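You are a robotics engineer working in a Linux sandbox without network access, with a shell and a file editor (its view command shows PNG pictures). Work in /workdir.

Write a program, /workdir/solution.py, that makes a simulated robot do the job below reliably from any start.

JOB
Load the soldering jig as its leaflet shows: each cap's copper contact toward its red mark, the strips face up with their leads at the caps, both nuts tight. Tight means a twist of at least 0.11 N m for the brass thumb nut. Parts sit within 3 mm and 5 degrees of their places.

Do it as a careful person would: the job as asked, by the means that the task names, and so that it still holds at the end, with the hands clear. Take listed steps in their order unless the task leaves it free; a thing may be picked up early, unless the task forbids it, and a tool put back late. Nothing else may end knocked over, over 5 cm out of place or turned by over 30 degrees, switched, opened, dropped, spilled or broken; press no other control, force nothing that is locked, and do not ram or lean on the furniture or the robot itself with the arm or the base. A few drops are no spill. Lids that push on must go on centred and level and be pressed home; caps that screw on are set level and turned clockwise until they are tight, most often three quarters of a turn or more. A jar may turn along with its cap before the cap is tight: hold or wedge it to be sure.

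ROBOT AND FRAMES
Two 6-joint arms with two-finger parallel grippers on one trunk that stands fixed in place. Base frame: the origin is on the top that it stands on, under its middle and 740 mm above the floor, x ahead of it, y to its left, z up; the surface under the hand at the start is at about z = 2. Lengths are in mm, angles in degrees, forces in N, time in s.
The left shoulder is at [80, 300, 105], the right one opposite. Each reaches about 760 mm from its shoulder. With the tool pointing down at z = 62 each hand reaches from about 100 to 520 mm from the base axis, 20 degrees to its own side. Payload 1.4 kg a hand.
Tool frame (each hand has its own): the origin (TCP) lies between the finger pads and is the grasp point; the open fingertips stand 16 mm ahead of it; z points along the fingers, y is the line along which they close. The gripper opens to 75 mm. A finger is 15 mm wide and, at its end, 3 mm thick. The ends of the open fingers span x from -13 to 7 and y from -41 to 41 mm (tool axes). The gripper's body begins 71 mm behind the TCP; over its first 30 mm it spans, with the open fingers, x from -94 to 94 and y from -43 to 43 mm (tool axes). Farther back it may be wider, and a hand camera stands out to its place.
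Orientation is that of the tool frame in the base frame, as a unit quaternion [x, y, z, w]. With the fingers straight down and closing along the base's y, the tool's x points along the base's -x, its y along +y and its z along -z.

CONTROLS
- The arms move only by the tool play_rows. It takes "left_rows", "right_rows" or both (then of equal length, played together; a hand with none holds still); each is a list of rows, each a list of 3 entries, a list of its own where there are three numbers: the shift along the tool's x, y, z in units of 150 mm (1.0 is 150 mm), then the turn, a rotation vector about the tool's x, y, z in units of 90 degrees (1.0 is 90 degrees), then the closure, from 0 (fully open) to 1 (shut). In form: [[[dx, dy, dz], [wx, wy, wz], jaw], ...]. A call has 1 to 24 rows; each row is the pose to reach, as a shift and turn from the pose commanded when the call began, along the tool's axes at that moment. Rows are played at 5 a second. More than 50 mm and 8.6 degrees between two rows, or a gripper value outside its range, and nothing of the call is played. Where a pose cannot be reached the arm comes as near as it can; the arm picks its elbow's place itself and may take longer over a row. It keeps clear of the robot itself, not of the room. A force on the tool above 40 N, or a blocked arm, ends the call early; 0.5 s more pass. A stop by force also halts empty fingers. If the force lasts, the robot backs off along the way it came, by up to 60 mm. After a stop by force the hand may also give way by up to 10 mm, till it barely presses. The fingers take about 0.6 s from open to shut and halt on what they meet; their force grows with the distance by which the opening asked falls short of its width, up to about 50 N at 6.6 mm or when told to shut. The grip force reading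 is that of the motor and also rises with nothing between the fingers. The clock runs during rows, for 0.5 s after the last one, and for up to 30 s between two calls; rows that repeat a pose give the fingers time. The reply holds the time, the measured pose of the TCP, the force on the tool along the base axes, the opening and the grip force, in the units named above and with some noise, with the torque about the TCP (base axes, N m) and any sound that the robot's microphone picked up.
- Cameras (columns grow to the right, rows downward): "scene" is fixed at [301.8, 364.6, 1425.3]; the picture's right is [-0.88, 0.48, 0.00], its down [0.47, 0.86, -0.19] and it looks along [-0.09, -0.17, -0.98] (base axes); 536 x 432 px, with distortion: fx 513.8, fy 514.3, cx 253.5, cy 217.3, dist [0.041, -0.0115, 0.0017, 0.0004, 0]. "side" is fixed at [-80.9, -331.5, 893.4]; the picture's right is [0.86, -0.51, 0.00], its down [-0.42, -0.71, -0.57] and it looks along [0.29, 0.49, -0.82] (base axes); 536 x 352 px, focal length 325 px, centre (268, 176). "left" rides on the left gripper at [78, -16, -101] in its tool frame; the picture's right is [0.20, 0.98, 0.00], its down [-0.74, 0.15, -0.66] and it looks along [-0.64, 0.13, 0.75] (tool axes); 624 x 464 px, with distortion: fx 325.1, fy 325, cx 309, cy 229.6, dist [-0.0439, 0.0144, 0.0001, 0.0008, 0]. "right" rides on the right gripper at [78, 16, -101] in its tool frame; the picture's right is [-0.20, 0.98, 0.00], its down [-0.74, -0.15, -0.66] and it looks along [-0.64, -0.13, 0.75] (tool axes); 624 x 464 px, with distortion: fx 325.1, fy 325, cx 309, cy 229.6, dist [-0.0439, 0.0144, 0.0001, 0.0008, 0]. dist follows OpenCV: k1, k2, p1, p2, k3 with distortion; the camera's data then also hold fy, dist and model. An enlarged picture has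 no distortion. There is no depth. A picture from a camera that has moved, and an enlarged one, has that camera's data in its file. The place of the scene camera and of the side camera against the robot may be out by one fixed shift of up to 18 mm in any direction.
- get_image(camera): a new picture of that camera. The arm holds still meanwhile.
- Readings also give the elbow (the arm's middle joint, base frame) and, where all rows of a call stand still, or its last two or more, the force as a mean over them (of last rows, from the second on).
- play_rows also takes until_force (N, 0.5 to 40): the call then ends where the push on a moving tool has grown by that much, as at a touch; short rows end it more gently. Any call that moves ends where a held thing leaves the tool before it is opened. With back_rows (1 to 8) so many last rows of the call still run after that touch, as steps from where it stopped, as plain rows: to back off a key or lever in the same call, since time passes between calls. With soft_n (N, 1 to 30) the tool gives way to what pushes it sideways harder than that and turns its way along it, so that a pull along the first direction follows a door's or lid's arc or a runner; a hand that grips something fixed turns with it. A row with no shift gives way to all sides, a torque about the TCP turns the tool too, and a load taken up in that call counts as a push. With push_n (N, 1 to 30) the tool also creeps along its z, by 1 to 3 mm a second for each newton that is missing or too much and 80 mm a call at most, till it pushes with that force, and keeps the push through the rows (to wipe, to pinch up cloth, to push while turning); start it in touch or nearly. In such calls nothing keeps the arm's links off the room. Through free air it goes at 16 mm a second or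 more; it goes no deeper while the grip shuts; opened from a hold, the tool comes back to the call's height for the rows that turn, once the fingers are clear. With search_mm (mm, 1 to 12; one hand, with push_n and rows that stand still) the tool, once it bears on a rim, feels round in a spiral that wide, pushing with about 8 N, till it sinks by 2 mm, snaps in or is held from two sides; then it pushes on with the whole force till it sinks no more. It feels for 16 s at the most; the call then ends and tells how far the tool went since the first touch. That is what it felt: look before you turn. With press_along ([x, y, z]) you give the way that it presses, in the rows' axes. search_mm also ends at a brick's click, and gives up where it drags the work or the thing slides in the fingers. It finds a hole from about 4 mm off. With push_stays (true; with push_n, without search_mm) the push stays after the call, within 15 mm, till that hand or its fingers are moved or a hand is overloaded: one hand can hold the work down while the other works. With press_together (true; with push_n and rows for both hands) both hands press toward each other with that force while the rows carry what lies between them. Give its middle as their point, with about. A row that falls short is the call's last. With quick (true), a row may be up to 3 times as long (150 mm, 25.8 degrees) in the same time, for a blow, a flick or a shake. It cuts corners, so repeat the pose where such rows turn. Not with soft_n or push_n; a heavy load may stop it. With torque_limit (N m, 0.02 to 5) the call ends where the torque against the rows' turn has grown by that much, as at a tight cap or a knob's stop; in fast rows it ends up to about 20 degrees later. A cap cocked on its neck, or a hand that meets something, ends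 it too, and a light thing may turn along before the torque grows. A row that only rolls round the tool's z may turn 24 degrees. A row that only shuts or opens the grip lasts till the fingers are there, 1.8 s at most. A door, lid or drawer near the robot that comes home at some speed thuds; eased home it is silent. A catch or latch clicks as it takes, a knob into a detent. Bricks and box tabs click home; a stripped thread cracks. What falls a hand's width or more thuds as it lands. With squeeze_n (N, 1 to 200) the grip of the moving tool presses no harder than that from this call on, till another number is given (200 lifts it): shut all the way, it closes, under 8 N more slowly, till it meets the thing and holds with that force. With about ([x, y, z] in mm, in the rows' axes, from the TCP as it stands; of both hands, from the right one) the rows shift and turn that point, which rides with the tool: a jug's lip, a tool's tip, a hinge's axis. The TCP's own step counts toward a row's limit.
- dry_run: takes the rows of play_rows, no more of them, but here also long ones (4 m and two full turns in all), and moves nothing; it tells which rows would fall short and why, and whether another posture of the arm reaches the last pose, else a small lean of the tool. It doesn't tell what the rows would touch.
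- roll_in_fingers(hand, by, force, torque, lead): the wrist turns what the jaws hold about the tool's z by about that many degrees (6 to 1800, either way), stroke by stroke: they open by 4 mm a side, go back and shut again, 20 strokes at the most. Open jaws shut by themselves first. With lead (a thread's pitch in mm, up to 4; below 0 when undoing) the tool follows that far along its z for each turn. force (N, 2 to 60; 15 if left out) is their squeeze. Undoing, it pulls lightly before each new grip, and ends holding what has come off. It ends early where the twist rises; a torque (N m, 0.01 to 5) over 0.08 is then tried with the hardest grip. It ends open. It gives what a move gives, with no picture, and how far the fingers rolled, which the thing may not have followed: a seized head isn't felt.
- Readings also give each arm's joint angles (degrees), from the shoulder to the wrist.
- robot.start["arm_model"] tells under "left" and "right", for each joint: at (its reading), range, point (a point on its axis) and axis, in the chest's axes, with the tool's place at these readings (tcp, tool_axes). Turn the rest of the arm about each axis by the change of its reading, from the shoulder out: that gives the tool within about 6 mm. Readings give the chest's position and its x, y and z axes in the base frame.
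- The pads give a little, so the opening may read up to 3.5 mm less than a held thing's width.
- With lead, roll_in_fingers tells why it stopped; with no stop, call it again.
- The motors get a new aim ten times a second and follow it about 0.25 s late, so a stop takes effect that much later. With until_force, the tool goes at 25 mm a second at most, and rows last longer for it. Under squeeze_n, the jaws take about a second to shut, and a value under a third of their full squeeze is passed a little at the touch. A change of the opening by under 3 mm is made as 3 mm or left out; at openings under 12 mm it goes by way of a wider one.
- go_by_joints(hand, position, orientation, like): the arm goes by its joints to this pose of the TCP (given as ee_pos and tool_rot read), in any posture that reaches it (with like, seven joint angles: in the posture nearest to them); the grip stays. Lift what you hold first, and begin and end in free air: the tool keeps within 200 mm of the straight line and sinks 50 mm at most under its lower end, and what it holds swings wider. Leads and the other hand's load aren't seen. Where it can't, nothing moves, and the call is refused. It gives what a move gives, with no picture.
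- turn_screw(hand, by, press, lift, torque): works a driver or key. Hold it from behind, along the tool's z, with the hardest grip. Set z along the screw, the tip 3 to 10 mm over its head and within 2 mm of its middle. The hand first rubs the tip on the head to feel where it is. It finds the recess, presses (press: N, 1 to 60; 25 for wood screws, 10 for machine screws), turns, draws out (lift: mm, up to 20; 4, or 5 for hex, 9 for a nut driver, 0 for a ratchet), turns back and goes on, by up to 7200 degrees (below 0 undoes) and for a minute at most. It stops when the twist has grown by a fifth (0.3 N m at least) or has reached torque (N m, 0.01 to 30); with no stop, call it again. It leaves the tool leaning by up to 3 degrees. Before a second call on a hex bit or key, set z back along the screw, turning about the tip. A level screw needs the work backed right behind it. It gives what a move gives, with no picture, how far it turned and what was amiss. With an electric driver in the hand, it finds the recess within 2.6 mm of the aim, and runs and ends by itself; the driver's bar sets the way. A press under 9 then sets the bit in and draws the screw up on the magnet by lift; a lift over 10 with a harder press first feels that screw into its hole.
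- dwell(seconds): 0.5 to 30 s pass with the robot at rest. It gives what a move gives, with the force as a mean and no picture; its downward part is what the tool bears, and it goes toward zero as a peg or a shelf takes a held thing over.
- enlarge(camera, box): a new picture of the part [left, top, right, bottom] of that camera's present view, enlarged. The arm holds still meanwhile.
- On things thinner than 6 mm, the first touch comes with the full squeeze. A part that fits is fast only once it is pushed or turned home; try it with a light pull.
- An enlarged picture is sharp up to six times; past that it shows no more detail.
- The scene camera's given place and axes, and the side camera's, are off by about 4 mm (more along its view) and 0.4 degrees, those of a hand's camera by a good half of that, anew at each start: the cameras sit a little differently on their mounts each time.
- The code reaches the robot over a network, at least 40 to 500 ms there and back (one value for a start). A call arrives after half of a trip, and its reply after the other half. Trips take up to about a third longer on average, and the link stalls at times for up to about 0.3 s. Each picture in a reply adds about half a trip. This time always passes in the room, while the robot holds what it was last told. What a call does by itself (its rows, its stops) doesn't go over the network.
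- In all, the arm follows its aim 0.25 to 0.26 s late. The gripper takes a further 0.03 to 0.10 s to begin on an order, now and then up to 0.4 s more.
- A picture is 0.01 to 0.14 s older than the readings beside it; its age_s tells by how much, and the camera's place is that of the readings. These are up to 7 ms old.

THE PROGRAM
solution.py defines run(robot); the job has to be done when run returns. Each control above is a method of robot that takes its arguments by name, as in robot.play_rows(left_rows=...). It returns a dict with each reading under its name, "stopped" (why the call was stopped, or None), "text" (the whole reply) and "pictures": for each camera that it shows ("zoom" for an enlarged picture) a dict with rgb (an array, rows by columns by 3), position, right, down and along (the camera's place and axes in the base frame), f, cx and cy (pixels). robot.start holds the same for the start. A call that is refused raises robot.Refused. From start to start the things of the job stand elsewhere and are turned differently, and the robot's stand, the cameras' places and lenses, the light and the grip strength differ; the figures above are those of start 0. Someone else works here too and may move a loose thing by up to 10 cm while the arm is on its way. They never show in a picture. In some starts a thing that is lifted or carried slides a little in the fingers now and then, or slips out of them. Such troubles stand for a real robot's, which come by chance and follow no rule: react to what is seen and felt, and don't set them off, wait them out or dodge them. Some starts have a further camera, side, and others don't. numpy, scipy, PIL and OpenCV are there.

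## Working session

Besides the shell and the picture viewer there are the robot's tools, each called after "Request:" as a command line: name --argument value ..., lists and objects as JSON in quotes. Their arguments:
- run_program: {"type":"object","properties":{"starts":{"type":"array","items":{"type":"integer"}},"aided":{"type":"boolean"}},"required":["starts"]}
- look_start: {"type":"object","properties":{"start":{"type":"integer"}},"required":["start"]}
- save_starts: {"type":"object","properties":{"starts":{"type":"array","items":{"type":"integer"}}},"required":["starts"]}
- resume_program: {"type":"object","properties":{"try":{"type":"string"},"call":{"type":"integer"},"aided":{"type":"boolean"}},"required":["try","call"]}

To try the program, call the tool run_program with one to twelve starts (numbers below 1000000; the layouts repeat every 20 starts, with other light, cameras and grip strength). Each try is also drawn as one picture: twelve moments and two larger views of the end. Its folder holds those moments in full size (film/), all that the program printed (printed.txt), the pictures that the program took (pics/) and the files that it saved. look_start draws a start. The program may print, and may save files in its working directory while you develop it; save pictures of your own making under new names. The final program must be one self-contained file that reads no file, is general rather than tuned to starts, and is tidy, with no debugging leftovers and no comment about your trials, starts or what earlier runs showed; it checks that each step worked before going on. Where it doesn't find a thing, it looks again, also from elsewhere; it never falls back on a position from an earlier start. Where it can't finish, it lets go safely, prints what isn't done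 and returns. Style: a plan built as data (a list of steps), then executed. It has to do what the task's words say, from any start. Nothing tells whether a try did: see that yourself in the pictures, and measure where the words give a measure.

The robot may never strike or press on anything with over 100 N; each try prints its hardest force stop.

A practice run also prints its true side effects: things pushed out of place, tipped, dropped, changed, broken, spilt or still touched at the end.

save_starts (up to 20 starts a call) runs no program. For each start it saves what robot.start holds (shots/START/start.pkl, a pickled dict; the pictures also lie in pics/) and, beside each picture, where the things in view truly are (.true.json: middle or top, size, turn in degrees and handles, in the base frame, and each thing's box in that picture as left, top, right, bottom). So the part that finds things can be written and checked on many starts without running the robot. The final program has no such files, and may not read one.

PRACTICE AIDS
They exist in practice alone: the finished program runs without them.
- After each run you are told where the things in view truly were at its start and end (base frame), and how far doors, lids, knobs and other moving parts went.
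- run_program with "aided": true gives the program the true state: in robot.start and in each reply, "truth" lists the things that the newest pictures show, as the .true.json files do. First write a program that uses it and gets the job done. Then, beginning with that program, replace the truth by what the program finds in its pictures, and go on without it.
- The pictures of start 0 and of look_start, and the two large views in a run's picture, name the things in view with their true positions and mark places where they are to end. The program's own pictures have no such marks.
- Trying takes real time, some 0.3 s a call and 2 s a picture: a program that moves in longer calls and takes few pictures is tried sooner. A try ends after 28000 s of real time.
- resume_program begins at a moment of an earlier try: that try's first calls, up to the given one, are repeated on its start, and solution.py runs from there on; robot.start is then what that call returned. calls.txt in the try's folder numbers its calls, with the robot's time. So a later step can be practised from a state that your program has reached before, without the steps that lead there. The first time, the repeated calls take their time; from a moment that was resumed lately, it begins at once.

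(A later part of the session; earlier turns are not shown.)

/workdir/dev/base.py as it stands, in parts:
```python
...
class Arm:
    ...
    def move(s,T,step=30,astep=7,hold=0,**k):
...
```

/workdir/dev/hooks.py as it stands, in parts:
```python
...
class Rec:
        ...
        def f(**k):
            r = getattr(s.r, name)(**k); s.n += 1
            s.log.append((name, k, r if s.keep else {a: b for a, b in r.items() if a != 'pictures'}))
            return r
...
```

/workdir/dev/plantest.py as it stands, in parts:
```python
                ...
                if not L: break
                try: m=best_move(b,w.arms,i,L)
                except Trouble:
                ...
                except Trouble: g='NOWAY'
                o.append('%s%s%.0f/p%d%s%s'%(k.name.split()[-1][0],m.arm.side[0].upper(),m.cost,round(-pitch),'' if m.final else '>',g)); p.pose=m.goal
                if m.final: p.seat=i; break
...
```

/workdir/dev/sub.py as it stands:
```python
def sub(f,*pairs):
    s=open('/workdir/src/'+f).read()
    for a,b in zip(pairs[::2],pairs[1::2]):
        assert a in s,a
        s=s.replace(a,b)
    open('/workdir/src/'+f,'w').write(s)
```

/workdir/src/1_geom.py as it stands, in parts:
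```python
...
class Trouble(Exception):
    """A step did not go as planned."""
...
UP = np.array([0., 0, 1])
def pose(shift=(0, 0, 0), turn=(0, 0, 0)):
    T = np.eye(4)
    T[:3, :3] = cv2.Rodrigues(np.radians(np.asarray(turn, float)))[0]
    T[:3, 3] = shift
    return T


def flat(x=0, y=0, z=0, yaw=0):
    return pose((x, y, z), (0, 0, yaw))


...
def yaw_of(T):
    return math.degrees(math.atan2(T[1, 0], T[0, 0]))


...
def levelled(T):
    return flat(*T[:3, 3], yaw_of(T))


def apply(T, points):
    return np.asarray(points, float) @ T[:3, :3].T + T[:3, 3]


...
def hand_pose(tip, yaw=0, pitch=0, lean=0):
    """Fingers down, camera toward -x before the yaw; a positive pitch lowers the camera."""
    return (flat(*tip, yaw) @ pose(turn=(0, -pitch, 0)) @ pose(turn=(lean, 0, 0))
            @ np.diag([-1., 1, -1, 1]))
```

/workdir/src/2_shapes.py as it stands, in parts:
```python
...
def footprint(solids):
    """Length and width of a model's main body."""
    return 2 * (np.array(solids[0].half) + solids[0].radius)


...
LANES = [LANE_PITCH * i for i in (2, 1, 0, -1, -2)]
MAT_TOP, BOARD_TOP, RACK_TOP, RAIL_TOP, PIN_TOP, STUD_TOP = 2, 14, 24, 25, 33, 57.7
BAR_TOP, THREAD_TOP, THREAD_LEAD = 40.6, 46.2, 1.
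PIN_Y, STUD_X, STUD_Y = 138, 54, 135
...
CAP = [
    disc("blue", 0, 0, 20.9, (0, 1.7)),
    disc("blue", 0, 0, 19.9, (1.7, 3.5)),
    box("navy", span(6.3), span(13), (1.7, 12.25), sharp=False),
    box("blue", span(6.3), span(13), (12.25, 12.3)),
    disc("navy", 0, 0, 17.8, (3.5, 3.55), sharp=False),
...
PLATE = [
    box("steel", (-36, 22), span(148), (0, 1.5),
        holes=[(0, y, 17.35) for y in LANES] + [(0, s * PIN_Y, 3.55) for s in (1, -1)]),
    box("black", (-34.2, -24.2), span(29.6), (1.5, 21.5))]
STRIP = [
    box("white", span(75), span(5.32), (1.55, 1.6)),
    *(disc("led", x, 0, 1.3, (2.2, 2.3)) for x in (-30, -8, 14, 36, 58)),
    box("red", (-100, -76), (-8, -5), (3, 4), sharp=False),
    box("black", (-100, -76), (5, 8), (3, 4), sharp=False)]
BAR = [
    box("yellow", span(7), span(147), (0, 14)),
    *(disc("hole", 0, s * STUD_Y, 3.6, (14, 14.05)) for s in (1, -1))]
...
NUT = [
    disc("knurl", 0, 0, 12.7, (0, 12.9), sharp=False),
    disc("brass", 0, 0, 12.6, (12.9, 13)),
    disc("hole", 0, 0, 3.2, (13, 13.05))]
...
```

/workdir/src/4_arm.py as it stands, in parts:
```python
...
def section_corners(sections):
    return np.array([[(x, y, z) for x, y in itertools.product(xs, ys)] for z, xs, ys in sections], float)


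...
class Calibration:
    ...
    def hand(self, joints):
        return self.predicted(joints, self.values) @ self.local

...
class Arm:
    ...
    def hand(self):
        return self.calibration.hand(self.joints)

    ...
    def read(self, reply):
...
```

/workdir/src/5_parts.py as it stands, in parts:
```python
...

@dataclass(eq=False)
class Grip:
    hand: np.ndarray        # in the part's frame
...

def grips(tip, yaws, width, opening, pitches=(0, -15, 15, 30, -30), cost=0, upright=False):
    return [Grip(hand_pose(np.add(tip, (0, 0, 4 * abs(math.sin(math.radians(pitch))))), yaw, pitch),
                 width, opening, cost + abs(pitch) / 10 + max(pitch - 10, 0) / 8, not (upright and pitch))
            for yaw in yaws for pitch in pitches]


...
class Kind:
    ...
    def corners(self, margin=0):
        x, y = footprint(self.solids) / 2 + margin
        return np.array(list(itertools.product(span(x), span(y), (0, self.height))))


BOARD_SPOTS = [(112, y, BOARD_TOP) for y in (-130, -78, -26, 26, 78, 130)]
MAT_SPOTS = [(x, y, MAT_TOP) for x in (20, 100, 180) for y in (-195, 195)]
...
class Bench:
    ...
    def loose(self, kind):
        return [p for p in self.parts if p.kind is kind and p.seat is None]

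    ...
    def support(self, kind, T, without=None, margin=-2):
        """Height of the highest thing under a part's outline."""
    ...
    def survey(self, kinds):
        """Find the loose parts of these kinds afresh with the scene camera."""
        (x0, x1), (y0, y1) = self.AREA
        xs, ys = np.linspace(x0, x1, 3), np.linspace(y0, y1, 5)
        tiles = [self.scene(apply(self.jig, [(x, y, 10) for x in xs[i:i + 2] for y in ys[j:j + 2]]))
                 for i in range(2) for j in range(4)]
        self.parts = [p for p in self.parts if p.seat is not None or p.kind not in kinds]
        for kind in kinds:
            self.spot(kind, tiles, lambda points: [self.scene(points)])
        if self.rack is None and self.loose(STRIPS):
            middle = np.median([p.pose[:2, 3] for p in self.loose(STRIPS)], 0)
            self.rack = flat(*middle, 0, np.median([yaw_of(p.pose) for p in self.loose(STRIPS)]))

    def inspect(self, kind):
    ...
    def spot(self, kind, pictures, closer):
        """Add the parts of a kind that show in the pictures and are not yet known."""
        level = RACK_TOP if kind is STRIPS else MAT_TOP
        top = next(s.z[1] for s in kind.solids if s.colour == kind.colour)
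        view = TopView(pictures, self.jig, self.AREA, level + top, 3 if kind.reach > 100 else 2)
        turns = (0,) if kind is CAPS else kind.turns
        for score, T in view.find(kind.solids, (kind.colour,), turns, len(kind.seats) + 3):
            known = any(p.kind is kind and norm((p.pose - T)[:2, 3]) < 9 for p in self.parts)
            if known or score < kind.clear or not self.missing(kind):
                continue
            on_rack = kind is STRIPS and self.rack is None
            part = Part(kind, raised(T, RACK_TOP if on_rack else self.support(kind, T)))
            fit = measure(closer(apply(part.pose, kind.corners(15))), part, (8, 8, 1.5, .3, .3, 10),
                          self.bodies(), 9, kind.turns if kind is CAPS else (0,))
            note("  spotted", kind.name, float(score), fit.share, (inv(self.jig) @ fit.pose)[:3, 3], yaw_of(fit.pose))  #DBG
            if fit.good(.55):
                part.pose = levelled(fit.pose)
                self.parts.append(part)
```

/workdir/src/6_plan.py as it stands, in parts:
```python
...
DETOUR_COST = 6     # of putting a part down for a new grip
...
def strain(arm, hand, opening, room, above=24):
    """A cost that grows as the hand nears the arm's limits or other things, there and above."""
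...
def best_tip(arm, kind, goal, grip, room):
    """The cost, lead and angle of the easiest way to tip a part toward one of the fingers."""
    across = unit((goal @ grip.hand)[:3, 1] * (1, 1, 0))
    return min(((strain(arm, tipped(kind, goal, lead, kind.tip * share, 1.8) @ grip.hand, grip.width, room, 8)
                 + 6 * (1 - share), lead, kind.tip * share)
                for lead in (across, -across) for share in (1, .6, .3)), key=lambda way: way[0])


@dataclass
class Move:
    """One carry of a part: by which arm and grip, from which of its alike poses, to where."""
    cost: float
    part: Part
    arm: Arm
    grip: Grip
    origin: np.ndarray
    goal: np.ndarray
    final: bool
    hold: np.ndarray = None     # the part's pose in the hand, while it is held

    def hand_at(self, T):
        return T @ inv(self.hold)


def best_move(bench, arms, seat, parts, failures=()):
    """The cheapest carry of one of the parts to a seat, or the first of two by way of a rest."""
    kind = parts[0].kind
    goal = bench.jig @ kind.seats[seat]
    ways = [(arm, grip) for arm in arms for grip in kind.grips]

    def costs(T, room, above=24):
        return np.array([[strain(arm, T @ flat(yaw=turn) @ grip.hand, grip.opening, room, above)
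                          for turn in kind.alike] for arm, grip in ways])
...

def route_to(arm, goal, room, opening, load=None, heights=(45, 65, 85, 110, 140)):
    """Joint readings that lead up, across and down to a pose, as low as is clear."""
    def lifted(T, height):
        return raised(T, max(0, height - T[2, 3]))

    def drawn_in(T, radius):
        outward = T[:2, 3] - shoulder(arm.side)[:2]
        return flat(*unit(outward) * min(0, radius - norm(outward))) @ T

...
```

```bash
cd /workdir && python3 - <<'E'
exec(open('dev/sub.py').read())
s=open('src/6_plan.py').read()
a,b=s.index('def best_move'),s.index('def route_to')
s=s[:a]+'''def best_move(bench, arms, kind, seat, failures=()):
    """The cheapest carry of a part to a seat, or the first of two by way of a resting spot.

    A part that lies on the seat goes first, and a way that has failed before costs more.
    """
    goal = bench.jig @ kind.seats[seat]
    on_seat = [part for part in bench.loose(kind) if kind.overlap(part.pose, goal)]
    seat_room, spot_room = bench.room(*on_seat), bench.room()
    spots = [bench.jig @ T for T in kind.spots]
    ways = [(arm, grip) for arm in arms for grip in kind.grips]

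    def easiest(arm, grip, T, room, above=24):
        turned = (T @ flat(yaw=turn) for turn in kind.alike)
        return min(((strain(arm, A @ grip.hand, grip.opening, room, above), A) for A in turned),
                   key=lambda pair: pair[0])

    @functools.cache
    def seating(arm, grip):
        if not grip.seats:
            return np.inf, goal
        cost, place = easiest(arm, grip, goal, seat_room, max(24, kind.entry + 5))
        if kind.tip and cost < np.inf:
            cost += best_tip(arm, kind, goal, grip, seat_room)[0]
        return cost, place

    @functools.cache
    def onward(i):
        return min((grip.cost + seating(arm, grip)[0] + easiest(arm, grip, spots[i], spot_room)[0]
                    for arm, grip in ways if seating(arm, grip)[0] < np.inf), default=np.inf)

    takes, best = [], Move(np.inf)
    for part in on_seat or bench.loose(kind):
        room = bench.room(part)
        failed = [f for f in failures if norm((f.origin - part.pose)[:2, 3]) < 15]
        for arm, grip in ways:
            if grip.cost < best.cost:
                cost, origin = easiest(arm, grip, part.pose, room)
                cost += grip.cost + sum(2 + 2 * (f.grip is grip) for f in failed if f.arm is arm)
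                takes.append(Move(cost, part, arm, grip, origin))
                if cost < best.cost and cost + seating(arm, grip)[0] < best.cost:
                    extra, place = seating(arm, grip)
                    best = Move(cost + extra, part, arm, grip, origin, place, seat)
    for take in sorted(takes, key=lambda move: move.cost):
        for i, spot in enumerate(spots):
            if (take.cost + DETOUR_COST < best.cost and norm((spot - take.origin)[:2, 3]) > 10
                    and bench.support(kind, spot, take.part, 4) < spot[2, 3] + .5):
                cost, place = easiest(take.arm, take.grip, spot, spot_room)
                cost += take.cost + DETOUR_COST
                if cost < best.cost and cost + onward(i) < best.cost:
                    best = replace(take, cost=cost + onward(i), goal=place)
    if best.part is None:
        raise Trouble(f"no {kind.name} can be brought to its place")
    return best


'''+s[b:]
a,b=s.index('@dataclass\nclass Move'),s.index('    def hand_at')
s=s[:a]+'''@dataclass
class Move:
    """One carry of a part."""
    cost: float
    part: Part = None
    arm: Arm = None
    grip: Grip = None
    origin: np.ndarray = None
    goal: np.ndarray = None
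    seat: int = None            # none if the part is only put down for a new grip
    hold: np.ndarray = None     # the part's pose in the hand, while it is held

'''+s[b:]
open('src/6_plan.py','w').write(s)

s=open('src/5_parts.py').read()
a,b=s.index('def grips('),s.index('@dataclass(eq=False)\nclass Kind')
s=s[:a]+'''def grips(tip, yaws, width, opening, pitches=(0, -15, 15, -30, 30), leans=(0,), cost=0, steepest=30):
    """Grips at one spot of a part; those that lean or pitch too steeply only move it aside."""
    found = []
    for lean, pitch, yaw in itertools.product(leans, pitches, yaws):
        rise = np.abs(np.sin(np.radians((pitch, lean)))) @ (4, .4 * opening)
        awkward = abs(pitch) / 10 + max(pitch - 10, 0) / 8 + abs(lean) / 3
        found.append(Grip(hand_pose(tip + rise * UP, yaw, pitch, lean), width, opening, cost + awkward,
                          not lean and abs(pitch) <= steepest))
    return found


'''+s[b:]
a,b=s.index('BOARD_SPOTS ='),s.index('KINDS = ')
s=s[:a]+'''    def overlap(self, A, B):
        """Whether two such parts would lie on one another."""
        width = footprint(self.solids).min()
        end = np.r_[footprint(self.solids) - width, 0] / 2
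        a, b = (apply(T, np.linspace(-end, end, 30))[:, :2] for T in (A, B))
        return norm(a[:, None] - b, axis=2).min() < width + 3


BOARD_SPOTS = [(112, y, BOARD_TOP) for y in (-130, -78, -26, 26, 78, 130)]
MAT_SPOTS = [(x, y, MAT_TOP) for x in (20, 100, 180) for y in (-195, 195)]
ANY_TILT = dict(pitches=(0, -15, 15, -30, 30, 45), leans=(0, -9, 9))

CAPS = Kind(
    "cap", CAP, "blue", clear=.15, turns=range(0, 360, 10), alike=(0,),
    seats=[flat(0, y, BOARD_TOP) for y in LANES[::-1]], entry=2.4, play=(1, 1), tip=8, squeeze=30,
    grips=(grips((0, 0, 6.2), (90, -90), 12.6, 24, **ANY_TILT)
           + grips((0, 0, 6.2), (0, 180), 26, 37, cost=.5, **ANY_TILT)),
    spots=[flat(*spot, yaw) for spot in BOARD_SPOTS[2:] for yaw in range(0, 360, 45)])
PLATES = Kind(
    "keeper plate", PLATE, "steel", clear=.38, turns=range(0, 360, 4), alike=(0,),
    seats=[flat(z=17.5)], entry=PIN_TOP - 17.5, play=(1.8, 1.8), squeeze=45,
    grips=(grips((-29.2, 0, 6), (0, 180), 59.2, 73, steepest=15)
           + grips((-29.2, 0, 6), (90, -90), 10, 24, cost=2, steepest=-1, **ANY_TILT)),
    spots=[flat(x, 215, MAT_TOP, yaw) for x in (105, 45) for yaw in (90, -90)])
STRIPS = Kind(
    "strip", STRIP, "white", clear=.55, turns=range(0, 180, 3), alike=(0,),
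    seats=[flat(105, y, RAIL_TOP) for y in LANES], entry=2, play=(1.7, 1.1), tip=14, squeeze=22,
    grips=[grip for x, cost in ((-18, 0), (8, 1), (-32, 1))
           for grip in grips((x, 0, -3.5), (0, 180), 10.4, 21, (0, -15, 15, 30), cost=cost)],
    spots=[flat(105, y, 27) for y in (-78, -26)])
BARS = Kind(
    "pressure bar", BAR, "yellow", clear=.15, turns=range(0, 180, 2), alike=(0, 180),
    seats=[flat(STUD_X, 0, 26.6)], entry=STUD_TOP - 26.6, play=(1.4, 1.4), squeeze=45,
    grips=([grip for z, opening, cost in ((4, 24, 0), (6, 19, 1.5), (8, 17.5, 3))
            for grip in grips((0, 0, z), (90,), 14, opening, cost=cost)]
           + [grip for y in (-70, 70, -100, 100)
              for grip in grips((0, y, 3), (90,), 14, 24, leans=(0, -9, 9), cost=abs(y) / 18, steepest=-1)]),
    spots=[flat(105, -195, MAT_TOP, 90), flat(-70, -60, MAT_TOP), flat(112, 0, 27.3)])
NUTS = Kind(
    "nut", NUT, "brass", clear=.4, turns=range(1), alike=tuple(range(0, 360, 20)),
    seats=[flat(STUD_X, y, THREAD_TOP) for y in (STUD_Y, -STUD_Y)], entry=STUD_TOP - THREAD_TOP,
    play=(1.5, 1.5), squeeze=25,
    grips=(grips((0, 0, 3), (0,), 25.4, 38, steepest=0, **ANY_TILT)
           + grips((0, 0, 6), (0,), 25.4, 36, (-15, 30, 45), cost=1.5, steepest=0)),
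    spots=[flat(*spot) for spot in BOARD_SPOTS + MAT_SPOTS])
'''+s[b:]
s=s.replace('''for x, y in itertools''','''for x, y in itertools''').replace('''(0, self.height))))


    def overlap''','''(0, self.height))))

    def overlap''')
open('src/5_parts.py','w').write(s)
sub('5_parts.py','''        if self.rack is None and self.loose(STRIPS):
            middle = np.median([p.pose[:2, 3] for p in self.loose(STRIPS)], 0)
            self.rack = flat(*middle, 0, np.median([yaw_of(p.pose) for p in self.loose(STRIPS)]))
''','',
'''                part.pose = levelled(fit.pose)
                self.parts.append(part)
''','''                part.pose = levelled(fit.pose)
                self.parts.append(part)
        if self.rack is None and self.loose(STRIPS):
            middle = np.median([p.pose[:2, 3] for p in self.loose(STRIPS)], 0)
            self.rack = flat(*middle, 0, np.median([yaw_of(p.pose) for p in self.loose(STRIPS)]))
''')
s=open('dev/plantest.py').read().replace('best_move(b,w.arms,i,L)','best_move(b,w.arms,k,i)').replace('m.final','m.seat is not None').replace("/p%d%s%s'%(","/p%d%s%s%s'%(").replace("round(-pitch),","round(-pitch),'l'*int(abs(m.grip.hand[2,1])>.05)+'o'*int(k is BARS and abs(m.grip.hand[1,3])>5),")
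open('dev/plantest.py','w').write(s)
E
export OPENBLAS_NUM_THREADS=1; (python3 dev/plantest.py 0 1 2 3 4 5 6 7 8 9 > /tmp/p1 2>&1 &  python3 dev/plantest.py 10 11 12 13 14 15 16 17 18 19 > /tmp/p2 2>&1; wait); cat /tmp/p1 /tmp/p2 | sed 's/ cL0\/p0//g'
```

```text
0 [205.5 140. ] cL2/p0 pL0/p0 sL2/p0 sL3/p15 sR4/p15 sR2/p0 sR0/p0 bL0/p0 nL1/p0 nR1/p0 2s
1 [255.5 -10. ] cL2/p-15 pL0/p0 sR2/p15 sR2/p0 sR0/p0 sR0/p0 sR0/p0 bR2/p0 nR9/p0> nL1/p0 nR2/p0 6s
2 [255.5 190. ] cL10/p-15l> pL0/p0 sL1/p0 sL2/p15 sL3/p15 sL6/p30 sR2/p15 bR6/p0> bL0/p0 nR7/p0> nL0/p0 nR10/p15> nL0/p0 6s
3 [255.5 140. ] cL2/p15 pL0/p0 sL2/p15 sL6/p30 sR6/p30 sR2/p15 sR1/p0 bL2/p15 nR7/p0> nL0/p0 nR12/p-30> nL0/p0 6s
4 [205.5 140. ] pL0/p0 sL2/p0 sL3/p15 sR4/p15 sR2/p0 sR0/p0 bL0/p0 nR7/p0> nL0/p0 nR0/p0 7s
5 [256.5 -10. ] cL2/p-15 cL4/p-15 pL0/p0 sR2/p15 sR2/p0 sR0/p0 sR0/p0 sR0/p0 bR0/p0 nR9/p0> nL1/p0 nR13/p0l> nR0/p0 8s
6 [255.5 190. ] cL2/p15 pL0/p0 sL1/p0 sL2/p15 sL3/p15 sL6/p30 sR2/p15 bL0/p0 nL2/p0 nR1/p0 2s
7 [255.5 -10. ] cL2/p-15 pL0/p0 sR2/p15 sR2/p0 sR0/p0 sR0/p0 sR0/p0 bR2/p0 nR12/p15> nL1/p0 nR14/p-15l> nR0/p0 7s
8 [205.5 140. ] cL8/p30 pL0/p0 sL2/p0 sL3/p15 sR4/p15 sR2/p0 sR0/p0 bL0/p0 nR7/p0> nL0/p0 nR12/p0l> nL0/p0 6s
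9 [255.5 140. ] cL2/p0 pL0/p0 sL2/p15 sL6/p30 sR6/p30 sR2/p15 sR1/p0 bL2/p0 nR7/p0> nL0/p0 nR1/p0 5s
10 [255.5  90. ] cL2/p-15 pL0/p0 sR6/p0> sL0/p0 sR6/p30 sR2/p15 sR1/p0 sR0/p0 bL7/p15 nR7/p0> nL0/p0 nR1/p0 6s
11 [255.5 -10. ] cL2/p-15 cL1/p0 cL3/p15 cL5/p-15 pL0/p0 sR2/p15 sR2/p0 sR0/p0 sR0/p0 sR0/p0 bR0/p0 nR9/p0> nL1/p0 nR0/p0 7s
12 [255.5  90. ] pL0/p0 sR6/p0> sL0/p0 sR6/p30 sR2/p15 sR1/p0 sR0/p0 bL2/p15 nR7/p0> nL0/p0 nR10/p-15> nR0/p0 7s
13 [205.5 140. ] cL5/p15 pL0/p0 sL2/p0 sL3/p15 sR4/p15 sR2/p0 sR0/p0 bL2/p15 nL1/p0 nR0/p0 3s
14 [255.5  40. ] cL2/p-15 cL12/p30> pL0/p0 sR6/p0> sL0/p0 sR2/p15 sR1/p0 sR0/p0 sR0/p0 bR2/p0 nR9/p0> nL1/p0 nR12/p-30> nR0/p0 8s
15 [255.5 140. ] cL1/p0 pL0/p0 sL2/p15 sL6/p30 sR6/p30 sR2/p15 sR1/p0 bL2/p0 nR7/p0> nL0/p0 nR13/p-30> nL0/p0 5s
16 [255.5  90. ] pL0/p0 sR6/p0> sL0/p0 sR6/p30 sR2/p15 sR1/p0 sR0/p0 bR2/p15 nR7/p0> nL0/p0 nR10/p-15> nR0/p0 6s
17 [255.5  90. ] cL2/p0 pL0/p0 sR6/p0> sL0/p0 sR6/p30 sR2/p15 sR1/p0 sR0/p0 bR15/p0o> bL0/p0 nR7/p0> nL0/p0 nR0/p0 8s
18 [255.5 -10. ] cL2/p-15 cL2/p15 cL3/p0 pL0/p0 sR2/p15 sR2/p0 sR0/p0 sR0/p0 sR0/p0 bR0/p0 nR9/p0> nL1/p0 nR0/p0 7s
19 [256.5  40. ] pL0/p0 sR6/p0> sL0/p0 sR2/p15 sR2/p0 sR0/p0 sR0/p0 bR2/p0 nR9/p0> nL1/p0 nR0/p0 6s
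```

```bash
cd /workdir && ls -la . src dev && wc -l src/*.py && cat build.py && cat src/1_*.py src/2_*.py
```

```text
.:
total 124
drwxr-xr-x 10 agent agent  4096 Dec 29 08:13 .
drwxr-xr-x 22 root  root   4096 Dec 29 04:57 ..
-rw-r--r--  1 agent agent   759 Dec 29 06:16 build.py
drwxr-xr-x  2 agent agent  4096 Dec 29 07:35 dev
drwxr-xr-x  2 agent agent  4096 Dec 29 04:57 pics
drwxr-xr-x 42 agent agent  4096 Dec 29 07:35 runs
drwxr-xr-x 22 agent agent  4096 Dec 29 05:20 shots
-rw-r--r--  1 agent agent 81320 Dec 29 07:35 solution.py
drwxr-xr-x  2 agent agent  4096 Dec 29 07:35 src
drwxr-xr-x  2 agent agent  4096 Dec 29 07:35 src_old1
drwxr-xr-x  2 agent agent  4096 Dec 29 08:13 src_old2
drwxr-xr-x  3 agent agent  4096 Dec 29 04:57 start0

dev:
total 128
drwxr-xr-x  2 agent agent 4096 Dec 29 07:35 .
drwxr-xr-x 10 agent agent 4096 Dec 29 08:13 ..
-rw-r--r--  1 agent agent 1599 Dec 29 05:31 ba.py
-rw-r--r--  1 agent agent 4373 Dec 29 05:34 base.py
-rw-r--r--  1 agent agent  883 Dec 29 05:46 cal0.py
-rw-r--r--  1 agent agent  954 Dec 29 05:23 e1.py
-rw-r--r--  1 agent agent  912 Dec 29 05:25 e2.py
-rw-r--r--  1 agent agent 2065 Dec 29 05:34 e3.py
-rw-r--r--  1 agent agent 1397 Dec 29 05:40 e4.py
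-rw-r--r--  1 agent agent  335 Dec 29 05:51 e5.py
-rw-r--r--  1 agent agent 1020 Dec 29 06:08 fake.py
-rw-r--r--  1 agent agent 7891 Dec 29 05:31 fit0.py
-rw-r--r--  1 agent agent  654 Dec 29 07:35 full.py
-rw-r--r--  1 agent agent 4943 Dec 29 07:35 hooks.py
-rw-r--r--  1 agent agent 1111 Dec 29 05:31 jig0.py
-rw-r--r--  1 agent agent  401 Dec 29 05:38 l6.py
-rw-r--r--  1 agent agent  485 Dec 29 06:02 load.py
-rw-r--r--  1 agent agent 1491 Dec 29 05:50 mont.py
-rw-r--r--  1 agent agent 2235 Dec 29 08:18 plantest.py
-rw-r--r--  1 agent agent 1466 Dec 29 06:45 st.py
-rw-r--r--  1 agent agent  190 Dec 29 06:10 sub.py
-rw-r--r--  1 agent agent 1316 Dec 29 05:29 vis0.py
-rw-r--r--  1 agent agent  744 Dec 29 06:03 x1.py
-rw-r--r--  1 agent agent 1319 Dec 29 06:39 x2.py
-rw-r--r--  1 agent agent 1608 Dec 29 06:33 x3.py
-rw-r--r--  1 agent agent  943 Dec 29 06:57 x4.py
-rw-r--r--  1 agent agent 1696 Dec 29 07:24 x5.py
-rw-r--r--  1 agent agent 1729 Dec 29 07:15 x6.py
-rw-r--r--  1 agent agent  909 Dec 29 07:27 x7.py

src:
total 100
drwxr-xr-x  2 agent agent  4096 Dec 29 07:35 .
drwxr-xr-x 10 agent agent  4096 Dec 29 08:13 ..
-rw-r--r--  1 agent agent  1826 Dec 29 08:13 1_geom.py
-rw-r--r--  1 agent agent  4991 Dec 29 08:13 2_shapes.py
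-rw-r--r--  1 agent agent 16056 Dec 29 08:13 3_vision.py
-rw-r--r--  1 agent agent 15539 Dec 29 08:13 4_arm.py
-rw-r--r--  1 agent agent 13701 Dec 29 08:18 5_parts.py
-rw-r--r--  1 agent agent  8849 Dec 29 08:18 6_plan.py
-rw-r--r--  1 agent agent 15733 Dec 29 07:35 7_skills.py
-rw-r--r--  1 agent agent  3931 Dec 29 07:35 8_run.py
   76 src/1_geom.py
  107 src/2_shapes.py
  326 src/3_vision.py
  309 src/4_arm.py
  264 src/5_parts.py
  193 src/6_plan.py
  305 src/7_skills.py
  108 src/8_run.py
 1688 total
"""build.py [experiment.py] [state_NNN.pkl] -> dev build;  build.py final -> tidy build"""
import glob,sys,re,base64,zlib
src=''.join(open(f).read() for f in sorted(glob.glob('/workdir/src/[0-9]_*.py')))
if sys.argv[1:]==['final']:
    src=''.join(l for l in src.splitlines(True) if not l.rstrip().endswith('#DBG')).rstrip()+'\n'
else:
    src+='\n'+open('/workdir/dev/hooks.py').read()+'\n'+''.join(open(f).read() for f in sys.argv[1:] if f.endswith('.py'))
    for f in sys.argv[1:]:
        if f.endswith('.pkl'):
            src+='\nSTATE = (%d, %r)\n'%(int(re.findall(r'\d+',f)[-1]),base64.b64encode(zlib.compress(open(f,'rb').read())))
compile(src,'solution.py','exec'); open('/workdir/solution.py','w').write(src); print(len(src.splitlines()),'lines')
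"""Load the soldering jig: caps, keeper plate, strips, pressure bar and nuts.

The scene camera gives the layout. Each arm calibrates itself on the jig with its own
camera, and every part is measured again before it is taken, while it is held and after
it is let go. Lengths are in mm, angles in degrees, poses are 4 x 4 matrices.
"""
import functools
import itertools
import math
from dataclasses import dataclass, replace

import cv2
import numpy as np
from numpy.linalg import inv, norm
from scipy.optimize import least_squares
from scipy.spatial.transform import Rotation


class Trouble(Exception):
    """A step did not go as planned."""


class Stopped(Trouble):
    """The robot ended a move early."""


# ---------------------------------------------------------------------------- geometry

UP = np.array([0., 0, 1])


def pose(shift=(0, 0, 0), turn=(0, 0, 0)):
    T = np.eye(4)
    T[:3, :3] = cv2.Rodrigues(np.radians(np.asarray(turn, float)))[0]
    T[:3, 3] = shift
    return T


def flat(x=0, y=0, z=0, yaw=0):
    return pose((x, y, z), (0, 0, yaw))


def raised(T, height):
    return flat(z=height) @ T


def turn_of(T):
    return np.degrees(Rotation.from_matrix(T[:3, :3]).as_rotvec())


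def yaw_of(T):
    return math.degrees(math.atan2(T[1, 0], T[0, 0]))


def tilt_of(T):
    return math.degrees(math.acos(min(1, T[2, 2])))


def levelled(T):
    return flat(*T[:3, 3], yaw_of(T))


def apply(T, points):
    return np.asarray(points, float) @ T[:3, :3].T + T[:3, 3]


def unit(v):
    return v / (norm(v, axis=-1, keepdims=True) + 1e-9)


def hand_pose(tip, yaw=0, pitch=0, lean=0):
    """Fingers down, camera toward -x before the yaw; a positive pitch lowers the camera."""
    return (flat(*tip, yaw) @ pose(turn=(0, -pitch, 0)) @ pose(turn=(lean, 0, 0))
            @ np.diag([-1., 1, -1, 1]))


# ------------------------------------------------------------------------------ shapes

COLOURS = dict(
    mat=(58, 85, 65), table=(135, 120, 115), wood=(144, 102, 61), rail=(80, 45, 34),
    red=(155, 35, 29), black=(39, 35, 34), steel=(160, 135, 132), blue=(36, 68, 135),
    copper=(115, 62, 48), navy=(22, 44, 92), white=(195, 180, 178), led=(190, 170, 80),
    yellow=(180, 125, 32), brass=(170, 105, 42), knurl=(55, 62, 18), hole=(35, 28, 12),
    paper=(190, 180, 170))
LOG_COLOURS = {name: np.log(np.array(rgb) + 12.) for name, rgb in COLOURS.items()}


@dataclass
class Solid:
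    """An upright box (half sizes) or cylinder (radius), perhaps with round holes."""
    colour: str
    centre: tuple
    half: tuple
    radius: float
    z: tuple
    holes: tuple = ()
    sharp: bool = True      # whether its outline is good for measuring


def box(colour, x, y, z, **more):
    return Solid(colour, (sum(x) / 2, sum(y) / 2), (abs(x[1] - x[0]) / 2, abs(y[1] - y[0]) / 2),
                 0, z, **more)


def disc(colour, x, y, radius, z, **more):
    return Solid(colour, (x, y), (0, 0), radius, z, **more)


def span(half, middle=0):
    return middle - half, middle + half


def footprint(solids):
    """Length and width of a model's main body."""
    return 2 * (np.array(solids[0].half) + solids[0].radius)


# The jig's origin is on the table under its middle pocket; the red marks are toward -x.
LANE_PITCH = 52
LANES = [LANE_PITCH * i for i in (2, 1, 0, -1, -2)]
MAT_TOP, BOARD_TOP, RACK_TOP, RAIL_TOP, PIN_TOP, STUD_TOP = 2, 14, 24, 25, 33, 57.7
BAR_TOP, THREAD_TOP, THREAD_LEAD = 40.6, 46.2, 1.
PIN_Y, STUD_X, STUD_Y = 138, 54, 135
TEETH = np.reshape([124.1, *(y + s * 5.5 for y in LANES for s in (1, -1)), -124.1], (-1, 2))
JIG = [
    box("wood", (-39.8, 201.5), span(159.8), (MAT_TOP, BOARD_TOP)),
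    box("rail", (-29.2, 25), span(150), (BOARD_TOP, 16.4), holes=[(0, y, 21.35) for y in LANES]),
    box("rail", (25, 63.8), span(146), (BOARD_TOP, RAIL_TOP)),
    box("rail", (164.2, 185.8), span(132), (BOARD_TOP, RAIL_TOP)),
    box("black", (28.4, 29.6), span(124.1), (RAIL_TOP, 27.7)),
    box("black", (180.4, 183.9), span(124.1), (RAIL_TOP, 27.7)),
    box("paper", (189, 199), span(100), (BOARD_TOP, 14.1), sharp=False),
    *(box("black", x, y, (RAIL_TOP, 27)) for x in ((29.6, 40), (168, 180.4)) for y in TEETH),
    *(box("red", (-37.1, -31.1), span(5, y), (BOARD_TOP, 14.1)) for y in LANES),
    *(disc("steel", 0, s * PIN_Y, 2.5, (16.4, PIN_TOP), sharp=False) for s in (1, -1)),
    *(disc("steel", STUD_X, s * STUD_Y, 3, (RAIL_TOP, STUD_TOP), sharp=False) for s in (1, -1))]

# Each part has its origin in its underside and, in its seat, the axes of the jig.
CAP = [
    disc("blue", 0, 0, 20.9, (0, 1.7)),
    disc("blue", 0, 0, 19.9, (1.7, 3.5)),
    box("navy", span(6.3), span(13), (1.7, 12.25), sharp=False),
    box("blue", span(6.3), span(13), (12.25, 12.3)),
    disc("navy", 0, 0, 17.8, (3.5, 3.55), sharp=False),
    box("copper", (-14.5, -9.6), span(6.1), (3.9, 4.2)),
    box("steel", (13.8, 14.5), (-8.2, .7), (4, 4.3)),
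    *(box("copper", (s * .1, s * 3), (-s * 9.35, -s * 13.3), (12.3, 12.35)) for s in (1, -1))]
PLATE = [
    box("steel", (-36, 22), span(148), (0, 1.5),
        holes=[(0, y, 17.35) for y in LANES] + [(0, s * PIN_Y, 3.55) for s in (1, -1)]),
    box("black", (-34.2, -24.2), span(29.6), (1.5, 21.5))]
STRIP = [
    box("white", span(75), span(5.32), (1.55, 1.6)),
    *(disc("led", x, 0, 1.3, (2.2, 2.3)) for x in (-30, -8, 14, 36, 58)),
    box("red", (-100, -76), (-8, -5), (3, 4), sharp=False),
    box("black", (-100, -76), (5, 8), (3, 4), sharp=False)]
BAR = [
    box("yellow", span(7), span(147), (0, 14)),
    *(disc("hole", 0, s * STUD_Y, 3.6, (14, 14.05)) for s in (1, -1))]
BAR_HOLES = [replace(BAR[0], sharp=False), *BAR[1:]]
NUT = [
    disc("knurl", 0, 0, 12.7, (0, 12.9), sharp=False),
    disc("brass", 0, 0, 12.6, (12.9, 13)),
    disc("hole", 0, 0, 3.2, (13, 13.05))]
HELD_NUT = [disc("hole", 0, 0, 12.8, (4, 12.6))]      # its top mirrors the gripper
RACK = [
    box("wood", (-64, 57), span(80), (MAT_TOP, 8)),
    *(box("wood", span(4, x), span(76), (8, RACK_TOP)) for x in (-51, 45))]

# A leaflet stands like a tent; its origin is the middle of its front foot.
LEAFLET_WIDTH, LEAFLET_DEPTH, LEAFLET_HEIGHT, LEAFLET_RIDGE = 420, 193, 265, 135
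LEAFLET = [box("paper", (LEAFLET_RIDGE * i / 12 - 8, LEAFLET_DEPTH + 8), span(LEAFLET_WIDTH / 2 + 10),
               (0, LEAFLET_HEIGHT * (i + 1) / 12 + 5)) for i in range(12)]
# Keep-out zones: the robot's own post and feet, and all that stands beyond the jig's mat.
ROBOT = [disc("black", 0, 0, 50, (0, 900)), *(disc("black", 60, s * 300, 55, (0, 170)) for s in (1, -1))]
NEIGHBOURS = [
    box("black", (195, 500), (483, 900), (0, 102)),
    box("black", (-15, 500), (-500, -900), (0, 40)),
    box("black", (10, 500), (-680, -900), (0, 170)),
    box("black", (240, 500), (-490, -900), (0, 275)),
    box("black", (470, 600), span(900), (0, 900))]
```

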